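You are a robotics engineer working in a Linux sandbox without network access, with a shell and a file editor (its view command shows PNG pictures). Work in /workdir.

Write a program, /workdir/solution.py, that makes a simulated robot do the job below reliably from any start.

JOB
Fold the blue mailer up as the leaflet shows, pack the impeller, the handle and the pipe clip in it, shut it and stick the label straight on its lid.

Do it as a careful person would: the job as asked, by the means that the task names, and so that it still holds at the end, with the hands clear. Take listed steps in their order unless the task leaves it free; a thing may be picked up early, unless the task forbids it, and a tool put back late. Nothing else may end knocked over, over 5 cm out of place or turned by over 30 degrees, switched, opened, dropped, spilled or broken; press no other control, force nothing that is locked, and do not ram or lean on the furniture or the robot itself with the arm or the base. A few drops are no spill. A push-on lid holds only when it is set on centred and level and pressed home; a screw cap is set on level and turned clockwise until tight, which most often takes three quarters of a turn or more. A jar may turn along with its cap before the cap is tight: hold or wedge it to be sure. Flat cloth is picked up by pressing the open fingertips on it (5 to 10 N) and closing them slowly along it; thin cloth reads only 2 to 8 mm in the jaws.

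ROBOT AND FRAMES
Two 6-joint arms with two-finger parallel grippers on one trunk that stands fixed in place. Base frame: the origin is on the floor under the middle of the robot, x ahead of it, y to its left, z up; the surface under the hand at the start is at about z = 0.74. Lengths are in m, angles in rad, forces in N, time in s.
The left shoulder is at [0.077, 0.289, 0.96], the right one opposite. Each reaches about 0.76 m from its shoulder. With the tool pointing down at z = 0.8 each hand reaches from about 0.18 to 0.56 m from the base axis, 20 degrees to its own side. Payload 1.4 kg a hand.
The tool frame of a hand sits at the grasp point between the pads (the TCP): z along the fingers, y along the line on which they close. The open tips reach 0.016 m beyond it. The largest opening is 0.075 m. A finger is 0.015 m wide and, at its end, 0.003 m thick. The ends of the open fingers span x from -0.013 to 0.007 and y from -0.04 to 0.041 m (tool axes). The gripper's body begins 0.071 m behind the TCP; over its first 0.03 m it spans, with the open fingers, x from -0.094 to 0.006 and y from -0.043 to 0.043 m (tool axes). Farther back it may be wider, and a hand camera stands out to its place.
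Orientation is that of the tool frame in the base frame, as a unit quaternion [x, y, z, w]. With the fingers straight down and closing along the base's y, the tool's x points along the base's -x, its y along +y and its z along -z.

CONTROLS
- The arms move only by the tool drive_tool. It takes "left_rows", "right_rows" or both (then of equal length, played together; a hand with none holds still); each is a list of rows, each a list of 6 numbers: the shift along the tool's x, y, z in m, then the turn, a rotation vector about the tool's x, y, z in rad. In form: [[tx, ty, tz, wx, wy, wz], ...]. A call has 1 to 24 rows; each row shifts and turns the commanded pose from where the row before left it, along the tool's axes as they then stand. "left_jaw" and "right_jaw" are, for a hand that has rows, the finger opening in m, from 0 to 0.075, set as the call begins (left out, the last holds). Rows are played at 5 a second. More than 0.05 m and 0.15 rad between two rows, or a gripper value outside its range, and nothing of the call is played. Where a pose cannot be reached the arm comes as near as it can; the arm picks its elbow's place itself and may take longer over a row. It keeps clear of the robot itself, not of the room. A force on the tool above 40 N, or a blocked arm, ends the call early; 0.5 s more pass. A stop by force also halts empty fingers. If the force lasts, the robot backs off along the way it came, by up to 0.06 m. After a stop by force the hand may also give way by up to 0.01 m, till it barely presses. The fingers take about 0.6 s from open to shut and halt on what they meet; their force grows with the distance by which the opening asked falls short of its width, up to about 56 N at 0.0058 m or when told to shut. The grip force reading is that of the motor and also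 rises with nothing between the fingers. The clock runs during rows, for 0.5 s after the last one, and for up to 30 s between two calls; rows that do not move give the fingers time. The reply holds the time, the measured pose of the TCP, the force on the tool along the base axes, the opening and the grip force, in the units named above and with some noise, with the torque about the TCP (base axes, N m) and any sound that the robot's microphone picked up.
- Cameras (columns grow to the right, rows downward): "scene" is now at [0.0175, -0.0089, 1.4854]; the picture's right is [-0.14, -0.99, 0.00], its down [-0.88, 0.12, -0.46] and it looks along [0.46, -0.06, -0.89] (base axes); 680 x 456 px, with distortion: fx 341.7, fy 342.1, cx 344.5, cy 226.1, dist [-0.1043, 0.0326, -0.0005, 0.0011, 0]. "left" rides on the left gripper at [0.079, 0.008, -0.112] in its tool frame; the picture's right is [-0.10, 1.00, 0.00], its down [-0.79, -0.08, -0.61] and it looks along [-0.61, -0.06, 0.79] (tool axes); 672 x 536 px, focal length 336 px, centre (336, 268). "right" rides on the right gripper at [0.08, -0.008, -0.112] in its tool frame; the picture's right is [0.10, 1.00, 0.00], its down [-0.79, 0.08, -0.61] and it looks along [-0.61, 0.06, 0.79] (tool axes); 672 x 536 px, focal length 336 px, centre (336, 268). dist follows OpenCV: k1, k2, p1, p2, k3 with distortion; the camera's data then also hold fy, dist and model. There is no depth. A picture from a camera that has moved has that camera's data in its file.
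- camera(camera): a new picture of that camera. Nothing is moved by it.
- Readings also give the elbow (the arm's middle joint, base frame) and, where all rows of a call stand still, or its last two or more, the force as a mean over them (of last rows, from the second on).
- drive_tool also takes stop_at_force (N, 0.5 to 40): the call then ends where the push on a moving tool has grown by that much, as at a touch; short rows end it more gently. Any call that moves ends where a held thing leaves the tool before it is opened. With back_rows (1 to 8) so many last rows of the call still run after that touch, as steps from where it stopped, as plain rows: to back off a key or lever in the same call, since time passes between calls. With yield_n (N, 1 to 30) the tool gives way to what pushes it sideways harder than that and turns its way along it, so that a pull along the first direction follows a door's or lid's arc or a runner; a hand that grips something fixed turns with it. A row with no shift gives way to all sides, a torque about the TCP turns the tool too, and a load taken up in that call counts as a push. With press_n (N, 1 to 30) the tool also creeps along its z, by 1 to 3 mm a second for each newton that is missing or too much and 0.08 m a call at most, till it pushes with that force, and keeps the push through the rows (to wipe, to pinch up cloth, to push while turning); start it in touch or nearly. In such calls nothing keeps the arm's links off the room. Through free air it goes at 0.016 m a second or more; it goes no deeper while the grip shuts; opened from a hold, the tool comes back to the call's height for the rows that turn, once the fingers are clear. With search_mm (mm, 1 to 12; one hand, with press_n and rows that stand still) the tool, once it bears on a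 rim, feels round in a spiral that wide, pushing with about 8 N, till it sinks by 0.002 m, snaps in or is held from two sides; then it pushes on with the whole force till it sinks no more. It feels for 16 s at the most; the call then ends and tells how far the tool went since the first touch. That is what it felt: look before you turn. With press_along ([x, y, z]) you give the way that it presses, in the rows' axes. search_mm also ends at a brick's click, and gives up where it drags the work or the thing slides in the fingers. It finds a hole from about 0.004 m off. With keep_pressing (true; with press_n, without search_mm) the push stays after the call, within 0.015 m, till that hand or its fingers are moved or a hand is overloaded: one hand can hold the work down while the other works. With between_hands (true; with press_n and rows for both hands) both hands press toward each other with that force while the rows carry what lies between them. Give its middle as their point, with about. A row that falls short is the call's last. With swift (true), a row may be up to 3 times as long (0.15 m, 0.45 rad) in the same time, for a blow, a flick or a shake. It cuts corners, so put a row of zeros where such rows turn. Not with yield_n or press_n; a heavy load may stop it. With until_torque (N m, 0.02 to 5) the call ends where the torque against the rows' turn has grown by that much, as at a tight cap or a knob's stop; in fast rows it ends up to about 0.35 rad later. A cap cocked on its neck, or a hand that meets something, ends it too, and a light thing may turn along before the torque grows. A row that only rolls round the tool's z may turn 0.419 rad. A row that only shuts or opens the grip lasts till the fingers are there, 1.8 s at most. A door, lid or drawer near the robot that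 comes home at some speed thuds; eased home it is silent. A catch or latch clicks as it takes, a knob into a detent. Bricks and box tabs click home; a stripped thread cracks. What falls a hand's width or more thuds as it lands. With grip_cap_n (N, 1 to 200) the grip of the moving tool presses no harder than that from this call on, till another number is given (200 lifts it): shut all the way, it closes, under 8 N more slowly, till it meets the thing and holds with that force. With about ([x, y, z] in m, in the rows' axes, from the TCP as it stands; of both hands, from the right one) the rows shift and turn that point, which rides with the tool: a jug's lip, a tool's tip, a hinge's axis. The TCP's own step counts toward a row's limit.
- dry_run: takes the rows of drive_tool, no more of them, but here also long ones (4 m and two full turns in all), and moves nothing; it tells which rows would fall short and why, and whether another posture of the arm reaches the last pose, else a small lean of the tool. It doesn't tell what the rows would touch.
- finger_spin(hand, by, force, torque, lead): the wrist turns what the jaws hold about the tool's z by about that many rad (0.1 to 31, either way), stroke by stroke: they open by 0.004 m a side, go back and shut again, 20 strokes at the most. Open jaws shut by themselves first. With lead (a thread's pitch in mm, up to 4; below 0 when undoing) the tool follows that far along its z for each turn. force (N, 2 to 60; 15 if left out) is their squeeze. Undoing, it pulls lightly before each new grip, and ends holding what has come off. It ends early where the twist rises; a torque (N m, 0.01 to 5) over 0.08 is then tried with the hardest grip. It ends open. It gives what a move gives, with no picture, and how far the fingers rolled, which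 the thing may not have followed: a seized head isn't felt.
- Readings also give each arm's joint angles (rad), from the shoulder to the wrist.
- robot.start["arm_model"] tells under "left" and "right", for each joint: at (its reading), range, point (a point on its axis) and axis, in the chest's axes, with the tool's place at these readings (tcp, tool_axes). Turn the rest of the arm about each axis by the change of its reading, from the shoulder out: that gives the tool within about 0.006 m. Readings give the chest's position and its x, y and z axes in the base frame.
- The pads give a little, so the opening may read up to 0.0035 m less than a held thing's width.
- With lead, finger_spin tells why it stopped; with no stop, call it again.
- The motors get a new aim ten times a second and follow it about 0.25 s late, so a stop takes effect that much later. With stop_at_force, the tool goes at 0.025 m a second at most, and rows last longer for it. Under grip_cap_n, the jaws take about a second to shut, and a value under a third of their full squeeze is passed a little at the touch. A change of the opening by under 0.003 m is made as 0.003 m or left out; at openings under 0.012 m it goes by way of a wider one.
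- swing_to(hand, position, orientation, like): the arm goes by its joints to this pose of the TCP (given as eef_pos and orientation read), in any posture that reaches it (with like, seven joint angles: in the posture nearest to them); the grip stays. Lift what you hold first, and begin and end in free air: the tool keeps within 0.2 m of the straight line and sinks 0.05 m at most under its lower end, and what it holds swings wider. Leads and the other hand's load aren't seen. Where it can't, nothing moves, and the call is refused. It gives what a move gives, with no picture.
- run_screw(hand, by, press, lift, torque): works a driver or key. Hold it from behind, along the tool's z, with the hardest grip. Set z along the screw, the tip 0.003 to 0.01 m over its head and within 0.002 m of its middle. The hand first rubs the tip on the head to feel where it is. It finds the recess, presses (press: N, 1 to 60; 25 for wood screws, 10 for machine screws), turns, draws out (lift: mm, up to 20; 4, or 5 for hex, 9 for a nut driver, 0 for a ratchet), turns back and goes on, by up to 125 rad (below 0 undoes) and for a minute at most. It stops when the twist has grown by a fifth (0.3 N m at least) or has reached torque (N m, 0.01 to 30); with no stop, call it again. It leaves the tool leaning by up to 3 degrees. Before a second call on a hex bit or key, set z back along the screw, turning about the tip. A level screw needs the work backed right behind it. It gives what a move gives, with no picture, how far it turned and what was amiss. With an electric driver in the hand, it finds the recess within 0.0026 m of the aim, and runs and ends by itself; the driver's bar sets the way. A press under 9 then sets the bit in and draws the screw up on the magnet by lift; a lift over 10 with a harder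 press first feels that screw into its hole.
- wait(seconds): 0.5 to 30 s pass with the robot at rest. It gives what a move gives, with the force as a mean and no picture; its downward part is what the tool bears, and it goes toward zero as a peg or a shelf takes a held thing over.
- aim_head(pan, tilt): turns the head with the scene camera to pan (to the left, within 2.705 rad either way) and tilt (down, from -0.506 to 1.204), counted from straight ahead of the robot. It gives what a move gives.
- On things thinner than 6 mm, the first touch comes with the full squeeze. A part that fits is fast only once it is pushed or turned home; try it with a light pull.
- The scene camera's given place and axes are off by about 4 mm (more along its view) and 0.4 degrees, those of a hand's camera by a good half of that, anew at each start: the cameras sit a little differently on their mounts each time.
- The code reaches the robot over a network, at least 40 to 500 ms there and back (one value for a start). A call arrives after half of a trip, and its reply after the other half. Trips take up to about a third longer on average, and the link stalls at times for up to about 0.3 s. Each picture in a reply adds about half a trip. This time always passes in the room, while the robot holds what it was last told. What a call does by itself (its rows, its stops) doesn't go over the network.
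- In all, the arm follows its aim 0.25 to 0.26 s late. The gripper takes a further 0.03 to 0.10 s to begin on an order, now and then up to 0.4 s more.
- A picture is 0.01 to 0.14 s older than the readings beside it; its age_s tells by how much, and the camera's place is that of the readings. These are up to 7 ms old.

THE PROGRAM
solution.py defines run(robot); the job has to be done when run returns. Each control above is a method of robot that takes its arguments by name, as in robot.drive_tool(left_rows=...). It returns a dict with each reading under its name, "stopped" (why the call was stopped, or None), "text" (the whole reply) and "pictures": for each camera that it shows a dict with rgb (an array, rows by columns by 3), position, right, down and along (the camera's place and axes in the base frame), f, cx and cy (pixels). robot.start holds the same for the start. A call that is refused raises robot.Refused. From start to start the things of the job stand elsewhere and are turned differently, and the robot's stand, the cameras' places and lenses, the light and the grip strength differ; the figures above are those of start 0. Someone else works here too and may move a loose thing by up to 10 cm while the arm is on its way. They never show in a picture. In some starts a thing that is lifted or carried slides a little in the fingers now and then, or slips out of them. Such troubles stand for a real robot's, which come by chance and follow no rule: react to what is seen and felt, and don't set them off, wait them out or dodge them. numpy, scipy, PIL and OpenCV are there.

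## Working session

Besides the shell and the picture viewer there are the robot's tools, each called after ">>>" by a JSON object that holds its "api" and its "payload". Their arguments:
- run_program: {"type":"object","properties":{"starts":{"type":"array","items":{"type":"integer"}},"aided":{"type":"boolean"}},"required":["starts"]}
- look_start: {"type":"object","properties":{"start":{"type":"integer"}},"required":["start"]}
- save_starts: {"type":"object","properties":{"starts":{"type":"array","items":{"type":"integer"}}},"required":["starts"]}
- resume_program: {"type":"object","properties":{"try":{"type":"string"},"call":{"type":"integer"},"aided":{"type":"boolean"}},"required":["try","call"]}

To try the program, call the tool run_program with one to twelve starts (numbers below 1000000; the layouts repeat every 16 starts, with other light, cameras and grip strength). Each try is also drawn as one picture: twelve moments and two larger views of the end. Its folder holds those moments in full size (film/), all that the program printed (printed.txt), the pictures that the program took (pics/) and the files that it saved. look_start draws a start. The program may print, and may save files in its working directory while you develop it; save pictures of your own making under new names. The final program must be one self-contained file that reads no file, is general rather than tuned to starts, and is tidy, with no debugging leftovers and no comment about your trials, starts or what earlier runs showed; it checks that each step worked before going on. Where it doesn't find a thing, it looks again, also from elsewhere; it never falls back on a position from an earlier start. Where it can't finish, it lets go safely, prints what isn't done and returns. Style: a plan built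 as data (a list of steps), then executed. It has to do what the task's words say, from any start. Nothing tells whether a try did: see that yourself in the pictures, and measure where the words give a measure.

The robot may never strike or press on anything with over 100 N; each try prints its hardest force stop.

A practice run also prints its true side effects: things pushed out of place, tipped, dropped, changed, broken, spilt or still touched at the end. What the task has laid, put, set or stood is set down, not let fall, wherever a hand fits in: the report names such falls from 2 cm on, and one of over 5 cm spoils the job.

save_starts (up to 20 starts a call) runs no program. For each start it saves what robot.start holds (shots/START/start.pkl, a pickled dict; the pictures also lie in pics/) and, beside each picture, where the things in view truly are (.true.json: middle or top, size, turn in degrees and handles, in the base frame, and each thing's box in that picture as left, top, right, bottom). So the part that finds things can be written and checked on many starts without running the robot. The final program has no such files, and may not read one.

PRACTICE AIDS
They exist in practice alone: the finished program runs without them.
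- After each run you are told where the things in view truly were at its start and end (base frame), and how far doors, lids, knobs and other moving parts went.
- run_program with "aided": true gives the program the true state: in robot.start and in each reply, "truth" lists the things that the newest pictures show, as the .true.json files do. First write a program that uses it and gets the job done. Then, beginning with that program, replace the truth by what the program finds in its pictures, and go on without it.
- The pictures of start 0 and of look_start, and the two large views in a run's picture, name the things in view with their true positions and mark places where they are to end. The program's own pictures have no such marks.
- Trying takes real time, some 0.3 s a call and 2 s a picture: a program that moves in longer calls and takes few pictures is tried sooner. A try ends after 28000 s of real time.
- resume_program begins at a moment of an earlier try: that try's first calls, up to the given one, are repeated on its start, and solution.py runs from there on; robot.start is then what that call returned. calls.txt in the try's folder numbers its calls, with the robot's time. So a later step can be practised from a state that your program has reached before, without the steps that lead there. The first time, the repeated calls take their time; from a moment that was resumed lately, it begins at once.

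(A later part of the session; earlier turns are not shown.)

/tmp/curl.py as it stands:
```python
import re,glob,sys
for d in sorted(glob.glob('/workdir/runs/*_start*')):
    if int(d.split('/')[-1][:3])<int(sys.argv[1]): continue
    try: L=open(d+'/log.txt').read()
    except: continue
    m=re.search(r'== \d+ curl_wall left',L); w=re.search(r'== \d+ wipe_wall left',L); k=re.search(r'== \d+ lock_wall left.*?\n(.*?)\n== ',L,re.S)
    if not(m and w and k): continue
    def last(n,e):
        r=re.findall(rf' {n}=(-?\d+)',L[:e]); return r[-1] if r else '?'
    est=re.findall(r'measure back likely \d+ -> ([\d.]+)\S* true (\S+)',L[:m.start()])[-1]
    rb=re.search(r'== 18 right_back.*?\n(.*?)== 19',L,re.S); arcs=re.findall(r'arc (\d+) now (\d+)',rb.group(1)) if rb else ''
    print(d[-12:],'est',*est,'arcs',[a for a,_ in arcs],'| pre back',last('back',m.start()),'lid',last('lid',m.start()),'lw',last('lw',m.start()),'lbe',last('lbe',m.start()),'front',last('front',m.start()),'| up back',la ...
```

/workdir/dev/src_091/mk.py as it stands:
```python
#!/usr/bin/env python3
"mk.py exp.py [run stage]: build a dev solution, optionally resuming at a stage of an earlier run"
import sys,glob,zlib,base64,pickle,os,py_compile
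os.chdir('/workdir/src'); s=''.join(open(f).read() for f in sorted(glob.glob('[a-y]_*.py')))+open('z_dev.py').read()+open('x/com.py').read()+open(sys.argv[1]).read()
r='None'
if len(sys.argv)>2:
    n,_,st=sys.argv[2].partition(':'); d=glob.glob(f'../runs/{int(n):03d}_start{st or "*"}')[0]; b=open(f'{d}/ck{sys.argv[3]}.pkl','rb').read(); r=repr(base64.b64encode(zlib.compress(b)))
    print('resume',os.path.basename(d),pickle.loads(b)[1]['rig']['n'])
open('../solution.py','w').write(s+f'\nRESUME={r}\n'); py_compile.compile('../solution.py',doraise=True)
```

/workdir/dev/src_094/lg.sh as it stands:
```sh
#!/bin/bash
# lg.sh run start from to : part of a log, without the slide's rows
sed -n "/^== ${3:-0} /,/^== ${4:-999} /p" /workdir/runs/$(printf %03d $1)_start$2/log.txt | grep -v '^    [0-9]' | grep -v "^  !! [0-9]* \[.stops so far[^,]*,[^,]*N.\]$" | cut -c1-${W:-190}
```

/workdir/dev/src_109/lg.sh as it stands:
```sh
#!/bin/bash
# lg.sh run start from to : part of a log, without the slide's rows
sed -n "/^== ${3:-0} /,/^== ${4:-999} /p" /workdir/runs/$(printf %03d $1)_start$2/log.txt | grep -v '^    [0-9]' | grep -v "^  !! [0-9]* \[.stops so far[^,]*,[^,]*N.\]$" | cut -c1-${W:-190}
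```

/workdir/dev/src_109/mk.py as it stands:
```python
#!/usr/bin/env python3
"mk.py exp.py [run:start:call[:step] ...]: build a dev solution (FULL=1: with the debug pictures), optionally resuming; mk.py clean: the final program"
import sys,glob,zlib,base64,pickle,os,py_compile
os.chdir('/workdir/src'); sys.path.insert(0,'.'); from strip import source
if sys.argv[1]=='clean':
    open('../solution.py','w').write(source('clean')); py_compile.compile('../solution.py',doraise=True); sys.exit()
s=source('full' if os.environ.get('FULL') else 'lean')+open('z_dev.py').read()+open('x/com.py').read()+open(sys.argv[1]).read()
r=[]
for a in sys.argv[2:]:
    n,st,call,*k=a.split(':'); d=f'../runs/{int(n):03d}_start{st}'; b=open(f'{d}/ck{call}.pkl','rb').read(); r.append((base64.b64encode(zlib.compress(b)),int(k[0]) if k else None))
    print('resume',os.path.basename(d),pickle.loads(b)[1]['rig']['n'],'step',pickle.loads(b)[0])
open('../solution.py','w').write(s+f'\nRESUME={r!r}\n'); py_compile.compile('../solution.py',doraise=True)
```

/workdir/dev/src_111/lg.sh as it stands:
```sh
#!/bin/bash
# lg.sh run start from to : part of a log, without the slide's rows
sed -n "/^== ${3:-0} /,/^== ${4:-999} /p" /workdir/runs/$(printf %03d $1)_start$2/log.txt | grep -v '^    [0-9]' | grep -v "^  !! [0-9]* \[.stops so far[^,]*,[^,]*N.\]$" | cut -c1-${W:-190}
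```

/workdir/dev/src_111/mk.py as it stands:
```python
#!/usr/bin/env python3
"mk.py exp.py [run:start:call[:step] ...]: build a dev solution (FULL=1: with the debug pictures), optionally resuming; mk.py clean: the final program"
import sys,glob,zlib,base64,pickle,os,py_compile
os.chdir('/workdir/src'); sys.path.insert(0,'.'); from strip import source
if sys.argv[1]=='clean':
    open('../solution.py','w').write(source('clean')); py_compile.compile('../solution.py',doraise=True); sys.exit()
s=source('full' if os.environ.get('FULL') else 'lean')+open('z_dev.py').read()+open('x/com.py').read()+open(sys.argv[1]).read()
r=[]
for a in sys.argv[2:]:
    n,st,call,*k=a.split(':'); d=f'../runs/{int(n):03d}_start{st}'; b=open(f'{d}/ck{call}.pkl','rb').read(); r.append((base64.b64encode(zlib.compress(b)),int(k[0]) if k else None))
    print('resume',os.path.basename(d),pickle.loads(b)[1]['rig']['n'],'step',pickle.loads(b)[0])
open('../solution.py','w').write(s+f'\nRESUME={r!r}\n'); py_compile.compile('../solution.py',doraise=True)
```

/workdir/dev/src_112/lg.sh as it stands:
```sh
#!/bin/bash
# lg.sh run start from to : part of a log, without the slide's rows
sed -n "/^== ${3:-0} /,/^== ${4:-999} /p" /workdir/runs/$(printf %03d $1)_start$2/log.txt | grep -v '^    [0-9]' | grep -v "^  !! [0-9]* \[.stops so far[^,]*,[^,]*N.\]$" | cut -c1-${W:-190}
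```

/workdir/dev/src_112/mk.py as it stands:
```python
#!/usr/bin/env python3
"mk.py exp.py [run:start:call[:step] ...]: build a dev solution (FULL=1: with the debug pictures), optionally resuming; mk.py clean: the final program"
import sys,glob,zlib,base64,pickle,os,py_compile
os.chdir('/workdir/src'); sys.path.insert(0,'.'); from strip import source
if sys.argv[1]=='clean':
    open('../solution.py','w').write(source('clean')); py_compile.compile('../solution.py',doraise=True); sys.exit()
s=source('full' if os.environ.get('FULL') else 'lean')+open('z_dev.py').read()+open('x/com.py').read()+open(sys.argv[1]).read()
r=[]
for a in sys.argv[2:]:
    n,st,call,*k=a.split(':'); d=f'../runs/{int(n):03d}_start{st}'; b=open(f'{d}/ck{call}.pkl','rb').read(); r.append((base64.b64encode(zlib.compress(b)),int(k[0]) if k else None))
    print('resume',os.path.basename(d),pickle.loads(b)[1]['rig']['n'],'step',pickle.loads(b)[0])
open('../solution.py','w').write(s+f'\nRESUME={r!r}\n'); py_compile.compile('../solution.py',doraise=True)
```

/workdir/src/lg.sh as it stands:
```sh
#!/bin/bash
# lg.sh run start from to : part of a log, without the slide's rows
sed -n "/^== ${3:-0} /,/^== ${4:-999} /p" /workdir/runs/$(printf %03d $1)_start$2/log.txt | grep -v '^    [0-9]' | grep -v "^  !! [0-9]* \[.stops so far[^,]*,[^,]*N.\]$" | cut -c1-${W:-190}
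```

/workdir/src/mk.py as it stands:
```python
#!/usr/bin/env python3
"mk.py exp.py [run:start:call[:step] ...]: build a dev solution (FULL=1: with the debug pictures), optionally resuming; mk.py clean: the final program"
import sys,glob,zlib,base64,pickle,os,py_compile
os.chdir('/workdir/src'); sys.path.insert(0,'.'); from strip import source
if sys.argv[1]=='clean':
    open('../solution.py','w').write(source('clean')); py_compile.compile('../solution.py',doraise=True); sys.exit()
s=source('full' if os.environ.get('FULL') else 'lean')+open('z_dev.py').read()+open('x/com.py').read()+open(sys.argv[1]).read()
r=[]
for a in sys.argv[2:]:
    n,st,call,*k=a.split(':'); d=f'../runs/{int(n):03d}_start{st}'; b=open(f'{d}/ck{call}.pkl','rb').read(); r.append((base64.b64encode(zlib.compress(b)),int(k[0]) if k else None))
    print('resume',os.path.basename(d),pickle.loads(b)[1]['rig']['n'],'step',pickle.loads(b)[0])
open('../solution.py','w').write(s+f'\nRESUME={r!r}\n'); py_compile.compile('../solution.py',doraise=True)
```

```bash
cd /workdir/src; ./lg.sh 121 259 54 55 2>/dev/null | cut -c1-220 | head -80; cd /workdir; grep -il thud runs/121_*/log.txt; python3 /tmp/curl.py 121
```

```text
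== 54 take_label @762 t=1529
back #765 box(398,28,31) e(-9,-3,-0) 
pinch 7.2 corner -1 rise 30 30 z [ 9.7 -2.6  0. ] x [ 2.6  9.7 -0. ] #766 
lookout True #766 
  label 1.00 [-7.8 -4.4  5. ] [-0.5 -0.3 -0.9] #768 
  label 0.98 [ 0.   1.  -1.2] [0.2 0.  0.8] #771 
at [ 15.6 -45.2  14.1] meant [ 14.7 -42.    9. ] #776 
EXC 54 @776 the fingers don't get to the label's lip ['take_label']
Trouble in laying the label on the lid: the fingers don't get to the label's lip.
stock front90/? back90/? lid95/? tuck84/? lo89/89.6 lt89/88.6 li89/90.8 lfe89/? lbe89/? lw91/91.5 ro90/? rt90/? ri90/? rfe89/? rbe89/? rw96/? #792 box(398,28,31) e(-9,-3,-0) 
== 54 take_label @792 t=1585
back #795 
pinch 7.2 corner -1 rise 30 30 z [ 9.7 -2.6  0. ] x [ 2.6  9.7 -0. ] #796 
lookout True #796 
  label 1.00 [-8.2 -4.8  1. ] [-0.7 -0.1 -0.8] #798 
  label 0.98 [-2.6 -0.2 -2. ] [ 0.3 -0.1  0.7] #801 
at [ 15.5 -44.   11.4] meant [ 14.7 -42.    9. ] #806 
shut [ 14.8 -44.   10.5] L[-123. -574.   83.] yaw5 t0 z[0.814, 0.831] f[0.618, -0.506, 0.777] #807 r:[-157.2 -625.9   84.8] F[-2  6  2] j0.0/54 
peel [ 2.1 -0.9  7.8] L[-122. -570.   87.] yaw5 t0 z[0.814, 0.841] f[0.618, -0.506, 0.777] #808 r:[-156.4 -621.9   96.7] F[-2 -3 -3] j0.0/54 
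peel [ 6.6 -2.1 18.9] L[-120. -572.  103.] yaw4 t25 z[0.815, 0.871] f[0.618, -0.506, 0.777] #809 r:[-153.8 -619.2  125.7] F[ 1 -5 -2] j0.0/54 
peel [ 4.1 -3.5  6.6] L[-126. -563.  108.] yaw7 t35 z[0.815, 0.881] f[0.618, -0.506, 0.777] #810 r:[-157.4 -612.1  136.8] F[ 1  0 -2] j0.0/54 
peel [ 2.4 -0.6  0.9] L[-132. -554.  139.] yaw11 t43 z[0.843, 0.914] f[0.618, -0.506, 0.777] #811 r:[-157.8 -605.3  164.1] F[-2  8  0] j0.0/54 
  label 0.03 [-1.2 -0.  -0.4] [ 0.  -0.  -0.2] #812 
== 55 lay_label @812 t=1616
121_start235 est 85.9 86.6 arcs ['92'] | pre back 87 lid -0 lw 6 lbe 88 front 86 | up back 87 lw 6 | wiped back 87 front 86 lt 99 li 61 | seats 1 1
121_start236 est 83.0 84.2 arcs ['92'] | pre back 84 lid 1 lw 8 lbe 85 front 88 | up back 84 lw 8 | wiped back 84 front 88 lt 96 li 63 | seats 1 2
121_start245 est 85.5 86.0 arcs ['92'] | pre back 86 lid -0 lw 11 lbe 90 front 85 | up back 86 lw 11 | wiped back 86 front 87 lt 98 li 60 | seats 1 1
121_start246 est 88.0 88.7 arcs ['92'] | pre back 90 lid 2 lw 6 lbe 84 front 88 | up back 86 lw 6 | wiped back 86 front 88 lt 99 li 60 | seats 1 1
121_start247 est 87.5 88.5 arcs ['92'] | pre back 88 lid 1 lw 7 lbe 85 front 88 | up back 88 lw 7 | wiped back 88 front 88 lt 99 li 61 | seats 1 1
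121_start248 est 88.0 88.6 arcs ['92'] | pre back 89 lid -0 lw 6 lbe 89 front 86 | up back 89 lw 6 | wiped back 89 front 88 lt 100 li 60 | seats 1 1
121_start250 est 84.8 85.6 arcs ['92'] | pre back 86 lid 3 lw 6 lbe 84 front 88 | up back 86 lw 6 | wiped back 86 front 88 lt 87 li 74 | seats 1 1
121_start251 est 86.8 86.8 arcs ['92'] | pre back 87 lid -0 lw 6 lbe 86 front 89 | up back 87 lw 6 | wiped back 87 front 89 lt 99 li 60 | seats 1 1
121_start252 est 83.0 84.5 arcs ['92'] | pre back 84 lid 0 lw 6 lbe 86 front 87 | up back 84 lw 6 | wiped back 84 front 87 lt 97 li 63 | seats 1 1
121_start253 est 84.4 84.5 arcs ['92'] | pre back 84 lid 2 lw 7 lbe 85 front 88 | up back 84 lw 7 | wiped back 84 front 88 lt 95 li 66 | seats 1 1
121_start254 est 86.4 87.7 arcs ['88'] | pre back 88 lid -0 lw 7 lbe 86 front 90 | up back 88 lw 7 | wiped back 88 front 90 lt 100 li 61 | seats 1 1
121_start259 est 86.5 87.0 arcs ['92'] | pre back 87 lid -0 lw 5 lbe 88 front 89 | up back 87 lw 5 | wiped back 87 front 89 lt 99 li 60 | seats 1 2
```

```bash
cd /workdir/src; ./mk.py clean; python3 /tmp/lint.py; cp /workdir/solution.py /workdir/dev/clean_122.py; rm -rf /workdir/dev/src_122; cp -r /workdir/src /workdir/dev/src_122; wc /workdir/solution.py; grep -n -i -E "truth|aided|debug|rig\.show|open\(|pickle|trial|start [0-9]|run [0-9]|TODO|imwrite|\.save" /workdir/solution.py | head -30; grep -n "print(" /workdir/solution.py; grep -n "^import\|^from" /workdir/solution.py
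```

```text
unused globals ['run', 'pack', 'clear_away']
unused locals to_feeder {'k'}
unused locals wide_of_robot {'k'}
unused attrs {'__init__'}
rig attrs unknown set()
long lines []
comments []
  2708  16030 127396 /workdir/solution.py
2699:                print(f"Trouble in {purpose}: {trouble}.")
2703:            return print("Not done: " + "; ".join(purpose for purpose, _ in plan[done:]) + ".")
2704:    print("The mailer is folded, packed, shut and labelled.")
2:import re
3:from contextlib import suppress
4:from functools import partial
5:from itertools import product
7:import cv2
8:import numpy as np
9:from scipy.ndimage import map_coordinates
10:from scipy.spatial.distance import cdist
11:from scipy.spatial.transform import Rotation
```

```bash
sed -n 1,640p /workdir/solution.py
```

```text
"""Fold the blue mailer, pack the three parts, shut it and stick the label on its lid."""
import re
from contextlib import suppress
from functools import partial
from itertools import product

import cv2
import numpy as np
from scipy.ndimage import map_coordinates
from scipy.spatial.distance import cdist
from scipy.spatial.transform import Rotation

DEG = np.pi / 180
MM = 0.001
TABLE = 0.74
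UP = np.array([0, 0, 1.0])
HANDS = ("left", "right")
SIGN = {"left": 1, "right": -1}
OTHER = {"left": "right", "right": "left"}


class Trouble(Exception):
    """A step did not go as it should."""


class Slipped(Trouble):
    """Something left the fingers during a move."""


class Blocked(Trouble):
    """An arm trailed too far behind its command."""


# ---------------------------------------------------------------- poses

def turn(vector):
    return cv2.Rodrigues(np.array(vector, float))[0]


def turn_of(matrix):
    return Rotation.from_matrix(matrix[:3, :3]).as_rotvec()


def about(axis, degrees):
    return turn(np.eye(3)["xyz".index(axis)] * degrees * DEG)


def pose(place=(0, 0, 0), axes=np.eye(3)):
    out = np.eye(4)
    out[:3, :3], out[:3, 3] = axes, place
    return out


def inverse(m):
    return pose(-m[:3, :3].T @ m[:3, 3], m[:3, :3].T)


def carry(m, points):
    return points @ m[:3, :3].T + m[:3, 3]


def pivot(point, vector):
    return pose(point, turn(vector)) @ pose(-point)


def aim(hand, heading=0, lean=0, side=0):
    """Tool axes, mirrored for the left hand. At zero the fingers point down and close along y.

    heading turns the hand inward, lean points the fingers along the heading, side points them
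    across it (inward at heading 0). Degrees."""
    s = -SIGN[hand]
    return about("z", s * heading) @ about("x", s * side) @ about("y", -lean) @ np.diag([-1.0, 1, -1])


def between(a, b, step, swing):
    """Poses from a (left out) to b, at most step metres and swing radians apart."""
    shift, spin = b[:3, 3] - a[:3, 3], turn_of(a[:3, :3].T @ b[:3, :3])
    n = int(max(1, np.ceil(np.linalg.norm(shift) / step), np.ceil(np.linalg.norm(spin) / swing)))
    return [pose(a[:3, 3] + shift * k / n, a[:3, :3] @ turn(spin * k / n)) for k in range(1, n + 1)]


def off_by(a, b):
    """How far two poses are apart over the table, in millimetres and degrees."""
    change = inverse(b) @ a
    return np.linalg.norm(change[:2, 3]) / MM, abs(turn_of(change)[2]) / DEG


def sin(degrees):
    return np.sin(degrees * DEG)


def cos(degrees):
    return np.cos(degrees * DEG)


# ---------------------------------------------------------------- arms

JOINTS = [0, 1, 3, 4, 5, 6]
CHEST = np.array([0, 0, 0.96])
TIP = pose((0.002, 0, 0.016))
PALM = pose((0.006, 0, -0.068))
STIFFNESS = np.array([80, 80, 80, 10, 10, 10.0])
LAG_UP = np.array([5.7, 15, 12, 8, 9.5, 11.5]) * 1e-3
LAG_DOWN = np.array([-5.7, -21, -14, -13, -10.5, -10.5]) * 1e-3
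MOST_GIVE = 0.135
STRAIGHT_ELBOW = 0.3
LEVER = np.array([0.35, 0.4, 0.4, 0.24, 0.18, 0.05])
FINGER = ((0.017, (-0.004, 0.008), (0, 0.004)), (-0.055, (-0.094, 0.009), (0, 0.025)))
HAND = np.array([(x, y, -0.078, 0.013) for x in (-0.083, -0.057, -0.031, -0.005) for y in (-0.032, 0, 0.032)]
                + [(-0.044, 0, -0.115, 0.032), (0.085, 0, -0.122, 0.033), (0.03, 0, -0.125, 0.015)])
ELBOW = np.array([(x, y, z) for x, y in ((-0.035, 0), (0.05, -0.09), (0.1, -0.07), (0.06, 0.02)) for z in (-0.048, 0.048)])
PLINTH = np.array([0.16, 0.848])


class Arm:
    """Kinematics of one arm, and the commands that make up for its soft, rubbing joints."""

    def __init__(self, hand, start):
        model = start["arm_model"][hand]
        self.hand = hand
        self.home = np.array(model["at"])[JOINTS]
        self.limits = np.array(model["range"])[JOINTS]
        self.limits[2, 0] = STRAIGHT_ELBOW
        self.points = np.array(model["point"])[JOINTS] + CHEST
        self.axes = np.array(model["axis"])[JOINTS]
        self.axes /= np.linalg.norm(self.axes, axis=1)[:, None]
        u, _, v = np.linalg.svd(np.array(model["tool_axes"]).T)
        self.tool = pose(np.array(model["tcp"]) + CHEST, u @ v)
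        self.offset = np.zeros(6)
        self.lag_up, self.lag_down = LAG_UP, LAG_DOWN
        self.read(start)
        self.resync()

    def resync(self):
        self.sent, self.wanted = self.q.copy(), self.q.copy()
        self.way, self.load = np.zeros(6), np.zeros(6)

    def chain(self, q):
        """The TCP's pose, and a point and the axis of each joint."""
        m, points, axes = np.eye(4), [], []
        for point, axis, angle in zip(self.points, self.axes, q - self.home):
            points.append(carry(m, point))
            axes.append(m[:3, :3] @ axis)
            m = m @ pivot(point, axis * angle)
        return m @ self.tool, np.array(points), np.array(axes)

    def jacobian(self, q, at=np.eye(4)):
        m, points, axes = self.chain(q)
        m = m @ at
        return m, np.vstack([np.cross(axes, m[:3, 3] - points).T, axes.T])

    def read(self, reply):
        q = np.array(reply[self.hand + "_joint angles"])[JOINTS]
        m, jac = self.jacobian(q)
        miss = reply[self.hand + "_eef_pos"] - m[:3, 3]
        self.q = q + jac[:3].T @ np.linalg.solve(jac[:3] @ jac[:3].T + 0.03 * np.eye(3), miss)
        self.jaw = reply[self.hand + "_gripper_width"]
        self.squeeze = reply[self.hand + "_grasp_force"]

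    @property
    def tip(self):
        """Where the fingertips truly are."""
        return self.chain(self.q + self.offset)[0] @ TIP

    @property
    def goal(self):
        """Where the fingertips were last meant to be."""
        return self.chain(self.wanted + self.offset)[0] @ TIP

    def solve(self, target, q):
        """Joint readings near q that put the fingertips at target, or None. At a joint's end the tool leans a little."""
        low, high = (self.limits + [0.06, -0.06]).T
        for k in range(50):
            weight = np.repeat([1, 0.2 if k < 12 else 0.015], 3)
            m, jac = self.jacobian(q + self.offset, TIP)
            miss = np.r_[target[:3, 3] - m[:3, 3], turn_of(target[:3, :3] @ m[:3, :3].T)]
            if np.linalg.norm(weight * miss) < 3e-5 and k < 12:
                return q
            jac, free = weight[:, None] * jac, np.ones(6)
            for _ in range(2):
                step = np.linalg.solve((jac * free).T @ (jac * free) + 1e-5 * np.eye(6), (jac * free).T @ (weight * miss))
                free *= ~(((q <= low) & (step < 0)) | ((q >= high) & (step > 0)))
            if k > 12 and np.abs(step).max() < 1e-3:
                break
            q = np.clip(q + step * min(1, 0.4 / np.abs(step).max()), low, high)
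        return q if np.linalg.norm(miss[:3]) < 1.5 * MM and np.linalg.norm(miss[3:]) < 16 * DEG else None

    def posture(self, target, q=None):
        """Joint readings that put the fingertips exactly at target, found from q or else from scratch, or None."""
        out = target[:3, 3] - self.points[0]
        guesses = [(-SIGN[self.hand] * np.arctan2(out[1], out[0]), 0.5, 1.5, 1.0, 1.57, roll) for roll in (0, 1.4, -1.4)]
        weight = np.repeat([1, 0.2], 3)
        for q in np.array(guesses if q is None else [q]):
            last = np.inf
            for k in range(25):
                m, jac = self.jacobian(q + self.offset, TIP)
                miss, jac = weight * np.r_[(target - m)[:3, 3], turn_of(target @ inverse(m))], weight[:, None] * jac
                if np.linalg.norm(miss) < 3e-4:
                    return q
                if k > 4 and np.linalg.norm(miss) > 0.9 * last:
                    break
                step, last = np.linalg.solve(jac.T @ jac + 1e-4 * np.eye(6), jac.T @ miss), np.linalg.norm(miss)
                q = np.clip(q + step * min(1, 0.6 / np.abs(step).max()), *(self.limits + [0.06, -0.06]).T)
        return None

    def commands(self, path, forces, contact=TIP):
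        """Joint commands that take the fingertips along the path while the hand pushes with the given forces."""
        q, way, out = self.wanted, self.way, []
        for target, force in zip(path, forces):
            before, q = q, self.solve(target, q)
            if q is None:
                raise Trouble(f"the {self.hand} hand can't reach {np.round(target[:3, 3], 3).tolist()}")
            way = np.where(np.abs(q - before) > 4e-4, np.sign(q - before), way)
            lag = (self.lag_up * (1 + way) + self.lag_down * (1 - way)) / 2
            jac = self.jacobian(q, contact)[1][:3]
            load = jac.T @ force / STIFFNESS
            load /= max(1, np.linalg.norm(jac @ load) / MOST_GIVE)
            out.append(np.clip(q + lag + load, *(self.limits + [0.02, -0.02]).T))
        self.wanted, self.way, self.load = q, way, load
        return out

    def learn(self, before):
        """Note how far each joint trailed, and turn back those that ran too far."""
        lag, miss = self.sent - self.load - self.q, self.wanted - self.q
        slid = (miss * self.way > 0) | ((self.q - before) * self.way > 0.0015)
        up = np.clip(lag, LAG_UP - 0.012, LAG_UP + 0.015)
        down = np.clip(lag, LAG_DOWN - 0.015, LAG_DOWN + 0.012)
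        self.lag_up = np.where(slid & (self.way > 0), up, self.lag_up)
        self.lag_down = np.where(slid & (self.way < 0), down, self.lag_down)
        self.way = np.where(np.abs(miss) * LEVER > 0.0004, np.sign(miss), self.way)

    def has_strayed(self):
        """Whether the hand is off its goal, with joints that rest farther from their command than friction explains."""
        lag, miss = self.sent - self.load - self.q, inverse(self.goal) @ self.tip
        is_off = np.linalg.norm(miss[:3, 3]) > 2.5 * MM or np.linalg.norm(turn_of(miss)) > 3 * DEG
        return is_off and np.maximum(lag - LAG_UP, LAG_DOWN - lag).max() > 0.022

    def spring(self, q, miss):
        """The push of fingertips that are kept off their aim by miss."""
        jac = self.jacobian(q, TIP)[1][:3]
        return np.linalg.solve(jac @ (jac / STIFFNESS).T, miss)

    def shortfall(self):
        """By how much the fingertips push harder than was allowed for."""
        return self.spring(self.q, (self.goal - self.tip)[:3, 3])

    def step(self, a, b):
        m = inverse(self.chain(a)[0]) @ self.chain(b)[0]
        return np.r_[m[:3, 3], turn_of(m)]

    def balls(self, q, jaw):
        """Middles and radii of balls that stand for the arm and the hand, but for the fingertips."""
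        m, points, axes = self.chain(q + self.offset)
        fingers = [(0.004 - k * 1.25 * d, s * (jaw / 2 + 0.2 * d), 0.016 - d, 0.003 + 0.07 * d)
                   for d in (0.025, 0.04, 0.055, 0.07) for k in (0, 0.33, 0.67, 1) for s in (1, -1)]
        hand = np.vstack([fingers, HAND])
        links = [np.linspace(a, b, n) for a, b, n in zip(points[1:], points[2:], (6, 8, 3, 3))]
        links = np.vstack(links + [points[k] + np.outer((1, -1), axes[k]) * 0.027 for k in (3, 4)])
        return np.vstack([carry(m, hand[:, :3]), links]), np.r_[hand[:, 3], np.full(len(links), 0.037)]

    def hulls(self):
        """Corner points of the convex parts of the hand and the arm."""
        m, points, axes = self.chain(self.q + self.offset)
        parts = [[(x, s * (self.jaw / 2 + y), z) for z, xs, ys in FINGER for x in xs for y in ys] for s in (1, -1)]
        half = max(0.046, self.jaw / 2 + 0.026)
        parts.append([(x, y, z) for x in (-0.094, 0.01) for y in (-half, half) for z in (-0.1, -0.053)])
        parts = [carry(m, np.array(part)) for part in parts]
        ball = np.array([(x, y, z) for x in (-1, 1) for y in (-1, 1) for z in (-1, 1)]) * 0.033
        ends = [carry(m, np.array([-0.044, 0, -0.1])), *points[:0:-1]]
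        parts += [np.vstack([a + ball, b + ball]) for a, b in zip(ends, ends[1:])]
        along = (points[3] - points[2]) / np.linalg.norm(points[3] - points[2])
        parts.append(np.vstack([points[2] + ELBOW @ [along, np.cross(axes[2], along), axes[2]], points[3] + ball]))
        lens = carry(m, np.array([0.085, 0, -0.12]))
        return parts, np.vstack([lens + 0.7 * ball, ends[0] + 0.5 * ball])


# ---------------------------------------------------------------- the mailer

CARD = 3 * MM
LID_TOP = 69.5


def die_line():
    """Each panel of the flat blank: parent, a point and the axis of its crease, outline.

    Millimetres; x runs from the front wall to the lid, y to the left. The outline begins with the
    crease to the parent."""
    panels = {
        "base": (None, None, None, [(-56.5, -88.4), (56.5, -88.4), (56.5, 88.4), (-56.5, 88.4)]),
        "front": ("base", (-56.5, 0), (0, 1), [(-56.5, -85), (-56.5, 85), (-124, 85), (-124, -85)]),
        "back": ("base", (56.5, 0), (0, -1), [(56.5, 85), (56.5, -85), (124.5, -85), (124.5, 85)]),
        "lid": ("back", (124.5, 0), (0, -1), [(124.5, 77.5), (124.5, -77.5), (234.3, -77.5), (234.3, 77.5)]),
        "tuck": ("lid", (234.3, 0), (0, -1), [(234.3, 72.6), (234.3, -72.6), (276, -72.6), (290, -66.7),
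                                              (295.8, -52.6), (295.8, 52.6), (290, 66.7), (276, 72.6)]),
    }
    ear = [(60, 85), (121, 85), (121, 111), (106, 137), (60, 137)]
    sided = {
        "outer": ("base", [(-58, 88.4), (58, 88.4), (58, 156.5), (-58, 156.5)]),
        "top": ("{} outer", [(-54, 156.5), (54, 156.5), (54, 163.2), (-54, 163.2)]),
        "inner": ("{} top", [(-53.7, 163.2), (53.7, 163.2), (51, 228.5), (-51, 228.5)]),
        "front ear": ("front", [(-x, y) for x, y in ear]),
        "back ear": ("back", ear),
        "wing": ("lid", [(126, 77.5), (226.6, 77.5), (207, 135.7), (172, 135.7), (153, 122), (137, 102)]),
    }
    for side, s in SIGN.items():
        for name, (parent, outline) in sided.items():
            panels[f"{side} {name}"] = (parent.format(side), (0, s * outline[0][1]), (s, 0),
                                        [(x, s * y) for x, y in outline])
    return panels


class Panel:
    def __init__(self, name, parent, point, axis, outline):
        self.name, self.parent = name, parent
        if parent:
            self.point, self.axis = np.r_[point, 0] * MM, np.r_[axis, 0.0]
        self.corners = np.c_[outline, np.zeros(len(outline))] * MM
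        sides = np.roll(self.corners, -1, 0) - self.corners
        self.normals = np.cross(sides, (0, 0, 1)) / np.linalg.norm(sides, axis=1)[:, None]
        self.normals *= np.sign((self.corners[0] - self.corners.mean(0)) @ self.normals[0])
        self.reach = (self.normals * self.corners).sum(1)
        rim = []
        for k, (corner, side) in enumerate(zip(self.corners, sides)):
            n = max(1, int(np.linalg.norm(side) / 0.004))
            rim += [(*(corner + side * (i + 0.5) / n), *self.normals[k]) for i in range(n)]
        self.rim = np.array(rim)


PANELS = {name: Panel(name, *data) for name, data in die_line().items()}
CREASES = list(PANELS)[1:]


def rim_points():
    """Points along all outlines: place, outward normal, panel, whether the card is cut there."""
    rim = np.vstack([p.rim for p in PANELS.values()])
    owner = np.concatenate([np.full(len(p.rim), k) for k, p in enumerate(PANELS.values())])
    beyond = rim[:, :3] + rim[:, 3:] * 0.5 * MM
    cut = ~np.any([(beyond @ p.normals.T < p.reach).all(1) for p in PANELS.values()], 0)
    keep = ~((rim[:, 0] < -0.12) & (np.abs(rim[:, 1]) < 0.013))
    keep &= ~((np.abs(rim[:, 1]) > 0.228) & (np.abs(np.abs(rim[:, 0]) - 0.029) < 0.012))
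    return rim[keep, :3], rim[keep, 3:], owner[keep], cut[keep]


def hangs_on(name, crease):
    return name is not None and (name == crease or hangs_on(PANELS[name].parent, crease))


RIM, RIM_OUT, RIM_PANEL, RIM_CUT = rim_points()
RIM_MOVED = np.array([[hangs_on(name, crease) for crease in CREASES] for name in PANELS])[RIM_PANEL]


def panel_poses(frame, angles):
    poses = {"base": frame @ pose((0, 0, CARD / 2))}
    for name, angle in zip(CREASES, angles):
        panel = PANELS[name]
        poses[name] = poses[panel.parent] @ pivot(panel.point, panel.axis * angle)
    return poses


def first_hit(poses, eye, points):
    """Where the rays from the eye through the points first meet the card (1 is at the point)."""
    nearest = np.full(len(points), np.inf)
    for name, m in poses.items():
        panel, origin, rays = PANELS[name], (eye - m[:3, 3]) @ m[:3, :3], (points - eye) @ m[:3, :3]
        t = (np.copysign(CARD / 2, origin[2]) - origin[2]) / (rays[:, 2] + 1e-12)
        inside = ((origin + t[:, None] * rays) @ panel.normals.T < panel.reach).all(1) & (t > 0)
        nearest = np.where(inside, np.minimum(nearest, t), nearest)
    return nearest


# ---------------------------------------------------------------- seeing

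class View:
    """A picture with its lens, its colours evened out, and the camera's pose."""

    def __init__(self, name, picture):
        self.name = name
        self.focus = np.array([picture["f"], picture.get("fy", picture["f"])])
        self.centre = np.array([picture["cx"], picture["cy"]])
        self.dist = np.array(picture.get("dist", np.zeros(5)))
        axes = np.c_[picture["right"], picture["down"], picture["along"]]
        self.told = pose(picture["position"], Rotation.from_matrix(axes).as_matrix())
        self.pose = self.told
        rgb = cv2.GaussianBlur(np.asarray(picture["rgb"]).astype(np.float32), (0, 0), 0.6)
        spread = (rgb.max(2) - rgb.min(2)) / (rgb.max(2) + 1)
        grey = rgb[(spread < 0.3) & (rgb.mean(2) > 70)]
        white = np.median(grey / grey.mean(1)[:, None], 0) if len(grey) > 2000 else np.ones(3)
        self.rgb = rgb / white.astype(np.float32)
        self.blue = self.rgb[..., 2] - self.rgb[..., 0]
        self.tint = self.blue / (self.rgb[..., 2] + self.rgb[..., 0] + 20)
        self.hidden = np.zeros(self.blue.shape, np.uint8)

    @property
    def eye(self):
        return self.pose[:3, 3]

    def depth(self, points):
        return (points - self.eye) @ self.pose[:3, 2]

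    def project(self, points):
        local = (points - self.eye) @ self.pose[:3, :3]
        x, y = (local[:, :2] / np.maximum(local[:, 2:], 0.005)).T
        k1, k2, p1, p2, k3 = self.dist
        r = np.minimum(x * x + y * y, 2.0)
        gain = 1 + k1 * r + k2 * r * r + k3 * r ** 3
        flat = np.c_[x * gain + 2 * p1 * x * y + p2 * (r + 2 * x * x),
                     y * gain + p1 * (r + 2 * y * y) + 2 * p2 * x * y]
        return flat * self.focus + self.centre

    def hide(self, hulls):
        """Mark what the robot's own parts cover."""
        self.hidden[:] = 0
        for corners in hulls:
            corners = corners[self.depth(corners) > 0.015]
            if len(corners) > 2:
                outline = cv2.convexHull(np.clip(self.project(corners), -9000, 9000).astype(np.int32))
                cv2.fillConvexPoly(self.hidden, outline, 1)
        self.hidden = cv2.dilate(self.hidden, np.ones((7, 7), np.uint8))

    def weigh(self):
        """A coarse map: 1 where the picture is blue, -1 where it isn't, 0 where it can't tell."""
        self.shrink = 4 if self.name in HANDS else 2
        evidence = np.clip((self.tint - 0.17) / 0.08, -1, 1) * (1 - self.hidden)
        evidence[(evidence < 0) & (self.rgb.max(2) < 45)] = 0
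        self.evidence = cv2.resize(evidence, None, fx=1 / self.shrink, fy=1 / self.shrink, interpolation=cv2.INTER_AREA)

    def paint(self, mask, corners):
        """Add a convex polygon to a mask of the coarse map's size."""
        depth = self.depth(corners) - 0.02
        if depth.min() < 0:
            after, beyond = np.roll(corners, -1, 0), np.roll(depth, -1)
            cuts = corners + (after - corners) * (depth / (depth - beyond + 1e-12))[:, None]
            corners = np.stack([corners, cuts], 1)[np.c_[depth >= 0, depth * beyond < 0]]
        if len(corners) > 2:
            pixels = (self.project(corners) + 0.5) / self.shrink - 0.5
            cv2.fillConvexPoly(mask, np.round(pixels * 8).astype(np.int32), 1, shift=3)

    def sample(self, image, pixels, outside=0.0, order=1):
        return map_coordinates(image, [pixels[..., 1], pixels[..., 0]], order=order, cval=outside)

    def covered(self, pixels):
        return self.sample(self.hidden, pixels, 1, 0) > 0

    def blue_ends(self, pixels, normals, radius):
        """How far along each normal the blue ends, the nearest such place within radius, or nan."""
        steps = np.arange(-np.ceil(radius.max()) - 3, np.ceil(radius.max()) + 3.1, 0.5)
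        line = pixels[:, None] + normals[:, None] * steps[None, :, None]
        blue, tint, covered = self.sample(self.blue, line), self.sample(self.tint, line), self.covered(line)
        n = len(steps)

        def at(values, k):
            return values[:, 6 + k:n - 6 + k]

        inside = (at(blue, -3) + at(blue, -5)) / 2
        good = (at(tint, -4) > 0.22) & (at(tint, -6) > 0.22) & ~at(covered, -4) & ~at(covered, 4)
        good &= np.minimum(at(tint, 2), at(tint, 4)) < 0.55 * at(tint, -5)
        good &= np.minimum(at(blue, 2), at(blue, 4)) < 0.5 * inside
        slope = [at(blue, k - 1) - at(blue, k + 1) for k in (-1, 0, 1)]
        good &= (slope[1] >= slope[0]) & (slope[1] > slope[2]) & (slope[1] > 0.17 * inside)
        found = steps[6:-6] + 0.25 * (slope[0] - slope[2]) / np.minimum(slope[0] - 2 * slope[1] + slope[2], -1e-3)
        found = np.where(good & (np.abs(steps[6:-6]) <= radius[:, None]), found, np.inf)
        best = found[np.arange(len(found)), np.abs(found).argmin(1)]
        return np.where(np.isfinite(best), best, np.nan)


PLACE = np.arange(3)
ANGLE = {name: 3 + k for k, name in enumerate(CREASES)}
OFFSET = {hand: 3 + len(CREASES) + 6 * k + np.arange(6) for k, hand in enumerate(HANDS)}
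MOUNT = {name: 15 + len(CREASES) + 6 * k + np.arange(6) for k, name in enumerate(HANDS + ("scene",))}
PLAY = np.array([6, 5, 7, 6, 4, 4]) * 1e-3


class Tracker:
    """A Kalman filter over the mailer's place and creases and the errors of arms and cameras.

    It fits the outlines of the panels to the edges of the blue in a picture."""

    def __init__(self, arms):
        self.arms = arms
        sigma = np.full(MOUNT["scene"][-1] + 1, 0.3 * DEG)
        for hand in HANDS:
            sigma[OFFSET[hand]] = 0.02, 0.025, 0.025, 0.025, 0.035, 0.04
            sigma[MOUNT[hand]] = [0.002] * 3 + [0.25 * DEG] * 3
        sigma[MOUNT["scene"]] = [0.003, 0.003, 0.005] + [0.35 * DEG] * 3
        self.x, self.cov = np.zeros(len(sigma)), np.diag(sigma ** 2)
        self.seen_at = {hand: (arms[hand].q, arms[hand].load) for hand in HANDS}
        self.holder = self.held_at = None
        self.laden, self.settled = set(), set()

    @property
    def frame(self):
        return pose((*self.x[:2], TABLE), turn((0, 0, self.x[2])))

    @property
    def creases(self):
        return self.x[3:3 + len(CREASES)]

    @property
    def poses(self):
        return panel_poses(self.frame, self.creases)

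    def posed(self, name, *degrees):
        """The pose that a panel would have with its crease, and those of its forebears, at these angles."""
        angles, crease = self.creases.copy(), name
        for value in degrees:
            angles[CREASES.index(crease)], crease = value * DEG, PANELS[crease].parent
        return panel_poses(self.frame, angles)[name]

    def distance(self, points, frame=None):
        """How far points are from the card, with the mailer as it lies or in another frame."""
        gaps = []
        for name, m in panel_poses(self.frame if frame is None else frame, self.creases).items():
            local = carry(inverse(m), points)
            beside = np.maximum((local @ PANELS[name].normals.T - PANELS[name].reach).max(1), 0)
            gaps.append(np.hypot(beside, local[:, 2]))
        return np.min(gaps, 0) - CARD / 2

    def angle(self, name):
        return self.x[ANGLE[name]] / DEG

    def doubt(self, name):
        return np.sqrt(self.cov[ANGLE[name], ANGLE[name]]) / DEG

    def loosen(self, index, sigma):
        self.cov[index, index] += np.square(sigma)

    def expect(self, name, degrees, within):
        k = ANGLE[name]
        self.cov[k, :] = self.cov[:, k] = 0
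        self.x[k], self.cov[k, k] = degrees * DEG, (within * DEG) ** 2

    def settle(self, name, degrees, within):
        """Note that a crease has its last shape."""
        self.expect(name, degrees, within)
        self.settled.add(name)

    def shaken(self, mm, degrees):
        self.loosen(PLACE, (mm * MM, mm * MM, degrees * DEG))

    def ride(self, hand):
        """From now on the mailer moves with this hand, or with none."""
        self.holder, self.held_at = hand, hand and self.arms[hand].q

    def follow_holder(self):
        if self.holder:
            arm = self.arms[self.holder]
            before, now = (arm.chain(q + arm.offset)[0] for q in (self.held_at, arm.q))
            spin = turn_of(now[:3, :3] @ before[:3, :3].T)[2]
            self.x[:2] = (now[:3, 3] + turn((0, 0, spin)) @ (self.frame - before)[:3, 3])[:2]
            self.x[2] += spin
            self.held_at = arm.q

    def place_camera(self, view):
        """Put the view where the camera truly is; returns the axes and points of the arm's joints."""
        mount = self.x[MOUNT[view.name]]
        view.pose = view.told @ pose(mount[:3], turn(mount[3:]))
        for hand, arm in self.arms.items():
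            arm.offset = self.x[OFFSET[hand]]
        if view.name in HANDS:
            arm = self.arms[view.name]
            true, points, axes = arm.chain(arm.q + arm.offset)
            view.pose = true @ inverse(arm.chain(arm.q)[0]) @ view.pose
            return axes, points

    def prepare(self, view, *hulls):
        if view.name in HANDS:
            arm, (q, load) = self.arms[view.name], self.seen_at[view.name]
            self.loosen(OFFSET[view.name], PLAY * min(1.3, 0.15 + np.linalg.norm(arm.q - q) / 0.5))
            self.loosen(OFFSET[view.name], np.minimum(0.012, 0.25 * np.abs(arm.load - load)))
            self.seen_at[view.name] = arm.q, arm.load
        self.place_camera(view)
        plinth = np.array(list(product((0, PLINTH[0] + 0.008), np.linspace(-0.46, 0.46, 9), PLINTH[1:])))
        hulls = [*hulls] if view.name in HANDS else [*hulls, plinth]
        for hand, arm in self.arms.items():
            parts, camera = arm.hulls()
            hulls += parts[:3] if hand == view.name else parts + [camera]
        view.hide(hulls)
        view.weigh()

    def outline(self, view, wanted=slice(None)):
        """The rim points that should show as edges: index, place, pixel, normal, pixels per metre."""
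        poses = self.poses
        index = np.arange(len(RIM))[wanted]
        m = np.array(list(poses.values()))[RIM_PANEL[index]]
        points = np.einsum("nij,nj->ni", m[:, :3, :3], RIM[index]) + m[:, :3, 3]
        out, face = np.einsum("nij,nj->ni", m[:, :3, :3], RIM_OUT[index]), m[:, :3, 2]
        sight = view.eye - points
        far = np.linalg.norm(sight, axis=1)
        sight /= far[:, None]
        facing = (face * sight).sum(1)
        points = points + face * np.sign(facing)[:, None] * CARD / 2
        across = np.cross(np.cross(out, face), sight)
        across *= (np.sign((across * out).sum(1)) / (np.linalg.norm(across, axis=1) + 1e-9))[:, None]
        pixels = view.project(points)
        along = view.project(points + np.cross(out, face) * MM) - pixels
        normals = along[:, ::-1] * (1, -1) / (np.linalg.norm(along, axis=1)[:, None] + 1e-9)
        scale = ((view.project(points + across * MM) - pixels) * normals).sum(1) / MM
        normals *= np.sign(scale)[:, None]
        scale = np.abs(scale)
        gap = across * (3 / (scale + 1e-9))[:, None]
        ok = (view.depth(points) > 0.03) & (np.abs(facing) > 0.12) & ~view.covered(pixels)
        ok &= np.abs(first_hit(poses, view.eye, points - gap) - 1) * far < 0.001 + 5 / (scale * np.abs(facing) + 1e-9)
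        behind = first_hit(poses, view.eye, points + gap)
        ok &= np.isinf(behind) | (RIM_CUT[index] & ((out * sight).sum(1) * CARD * scale > 1.2) & (behind > 1))
        return index[ok], points[ok], pixels[ok], normals[ok], (across * scale[:, None])[ok]

    def slopes(self, view, index, points, gain):
        """How each edge moves in the picture with each unknown."""
        moment = np.cross(points, gain)

        def turning(axes, pivots):
            return moment @ axes.T + gain @ np.cross(pivots, axes).T

        poses, jac = self.poses, np.zeros((len(index), len(self.x)))
        jac[:, :2] = gain[:, :2]
        jac[:, 2:3] = turning(np.array([[0, 0, 1.0]]), self.frame[:3, 3])
        axes = np.array([poses[n][:3, :3] @ PANELS[n].axis for n in CREASES])
        pivots = np.array([carry(poses[n], PANELS[n].point) for n in CREASES])
        jac[:, 3:3 + len(CREASES)] = turning(axes, pivots) * RIM_MOVED[index]
        if view.name in HANDS:
            jac[:, OFFSET[view.name]] = -turning(*self.place_camera(view))
        jac[:, MOUNT[view.name]] = -np.c_[gain @ view.pose[:3, :3], turning(view.pose[:3, :3].T, view.eye)]
        return jac

    def fit(self, view, wanted=slice(None), rounds=9):
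        """Update from one picture. Returns, for the rim points in view, their index and whether they match."""
        start, prior = self.x.copy(), np.linalg.inv(self.cov)
        information = prior
        for k in range(rounds):
            self.place_camera(view)
            index, points, pixels, normals, gain = self.outline(view, wanted)
            if len(index) < 8:
                return index, np.zeros(len(index), bool)
            jac, scale = self.slopes(view, index, points, gain), np.linalg.norm(gain, axis=1)
            noise = np.hypot(0.5, scale * np.where(RIM_CUT[index], 0.5, 1.2) * MM)
            spread = np.sqrt(((jac @ self.cov) * jac).sum(1)) * 0.6 ** k
            miss = view.blue_ends(pixels, normals, np.clip(3 * spread, 1.5 + 2 * noise, 45))
            ok = np.isfinite(miss)
            step, loose = np.zeros(len(start)), np.hypot(noise, 0.6 * spread)[ok]
            for _ in range(4):
```

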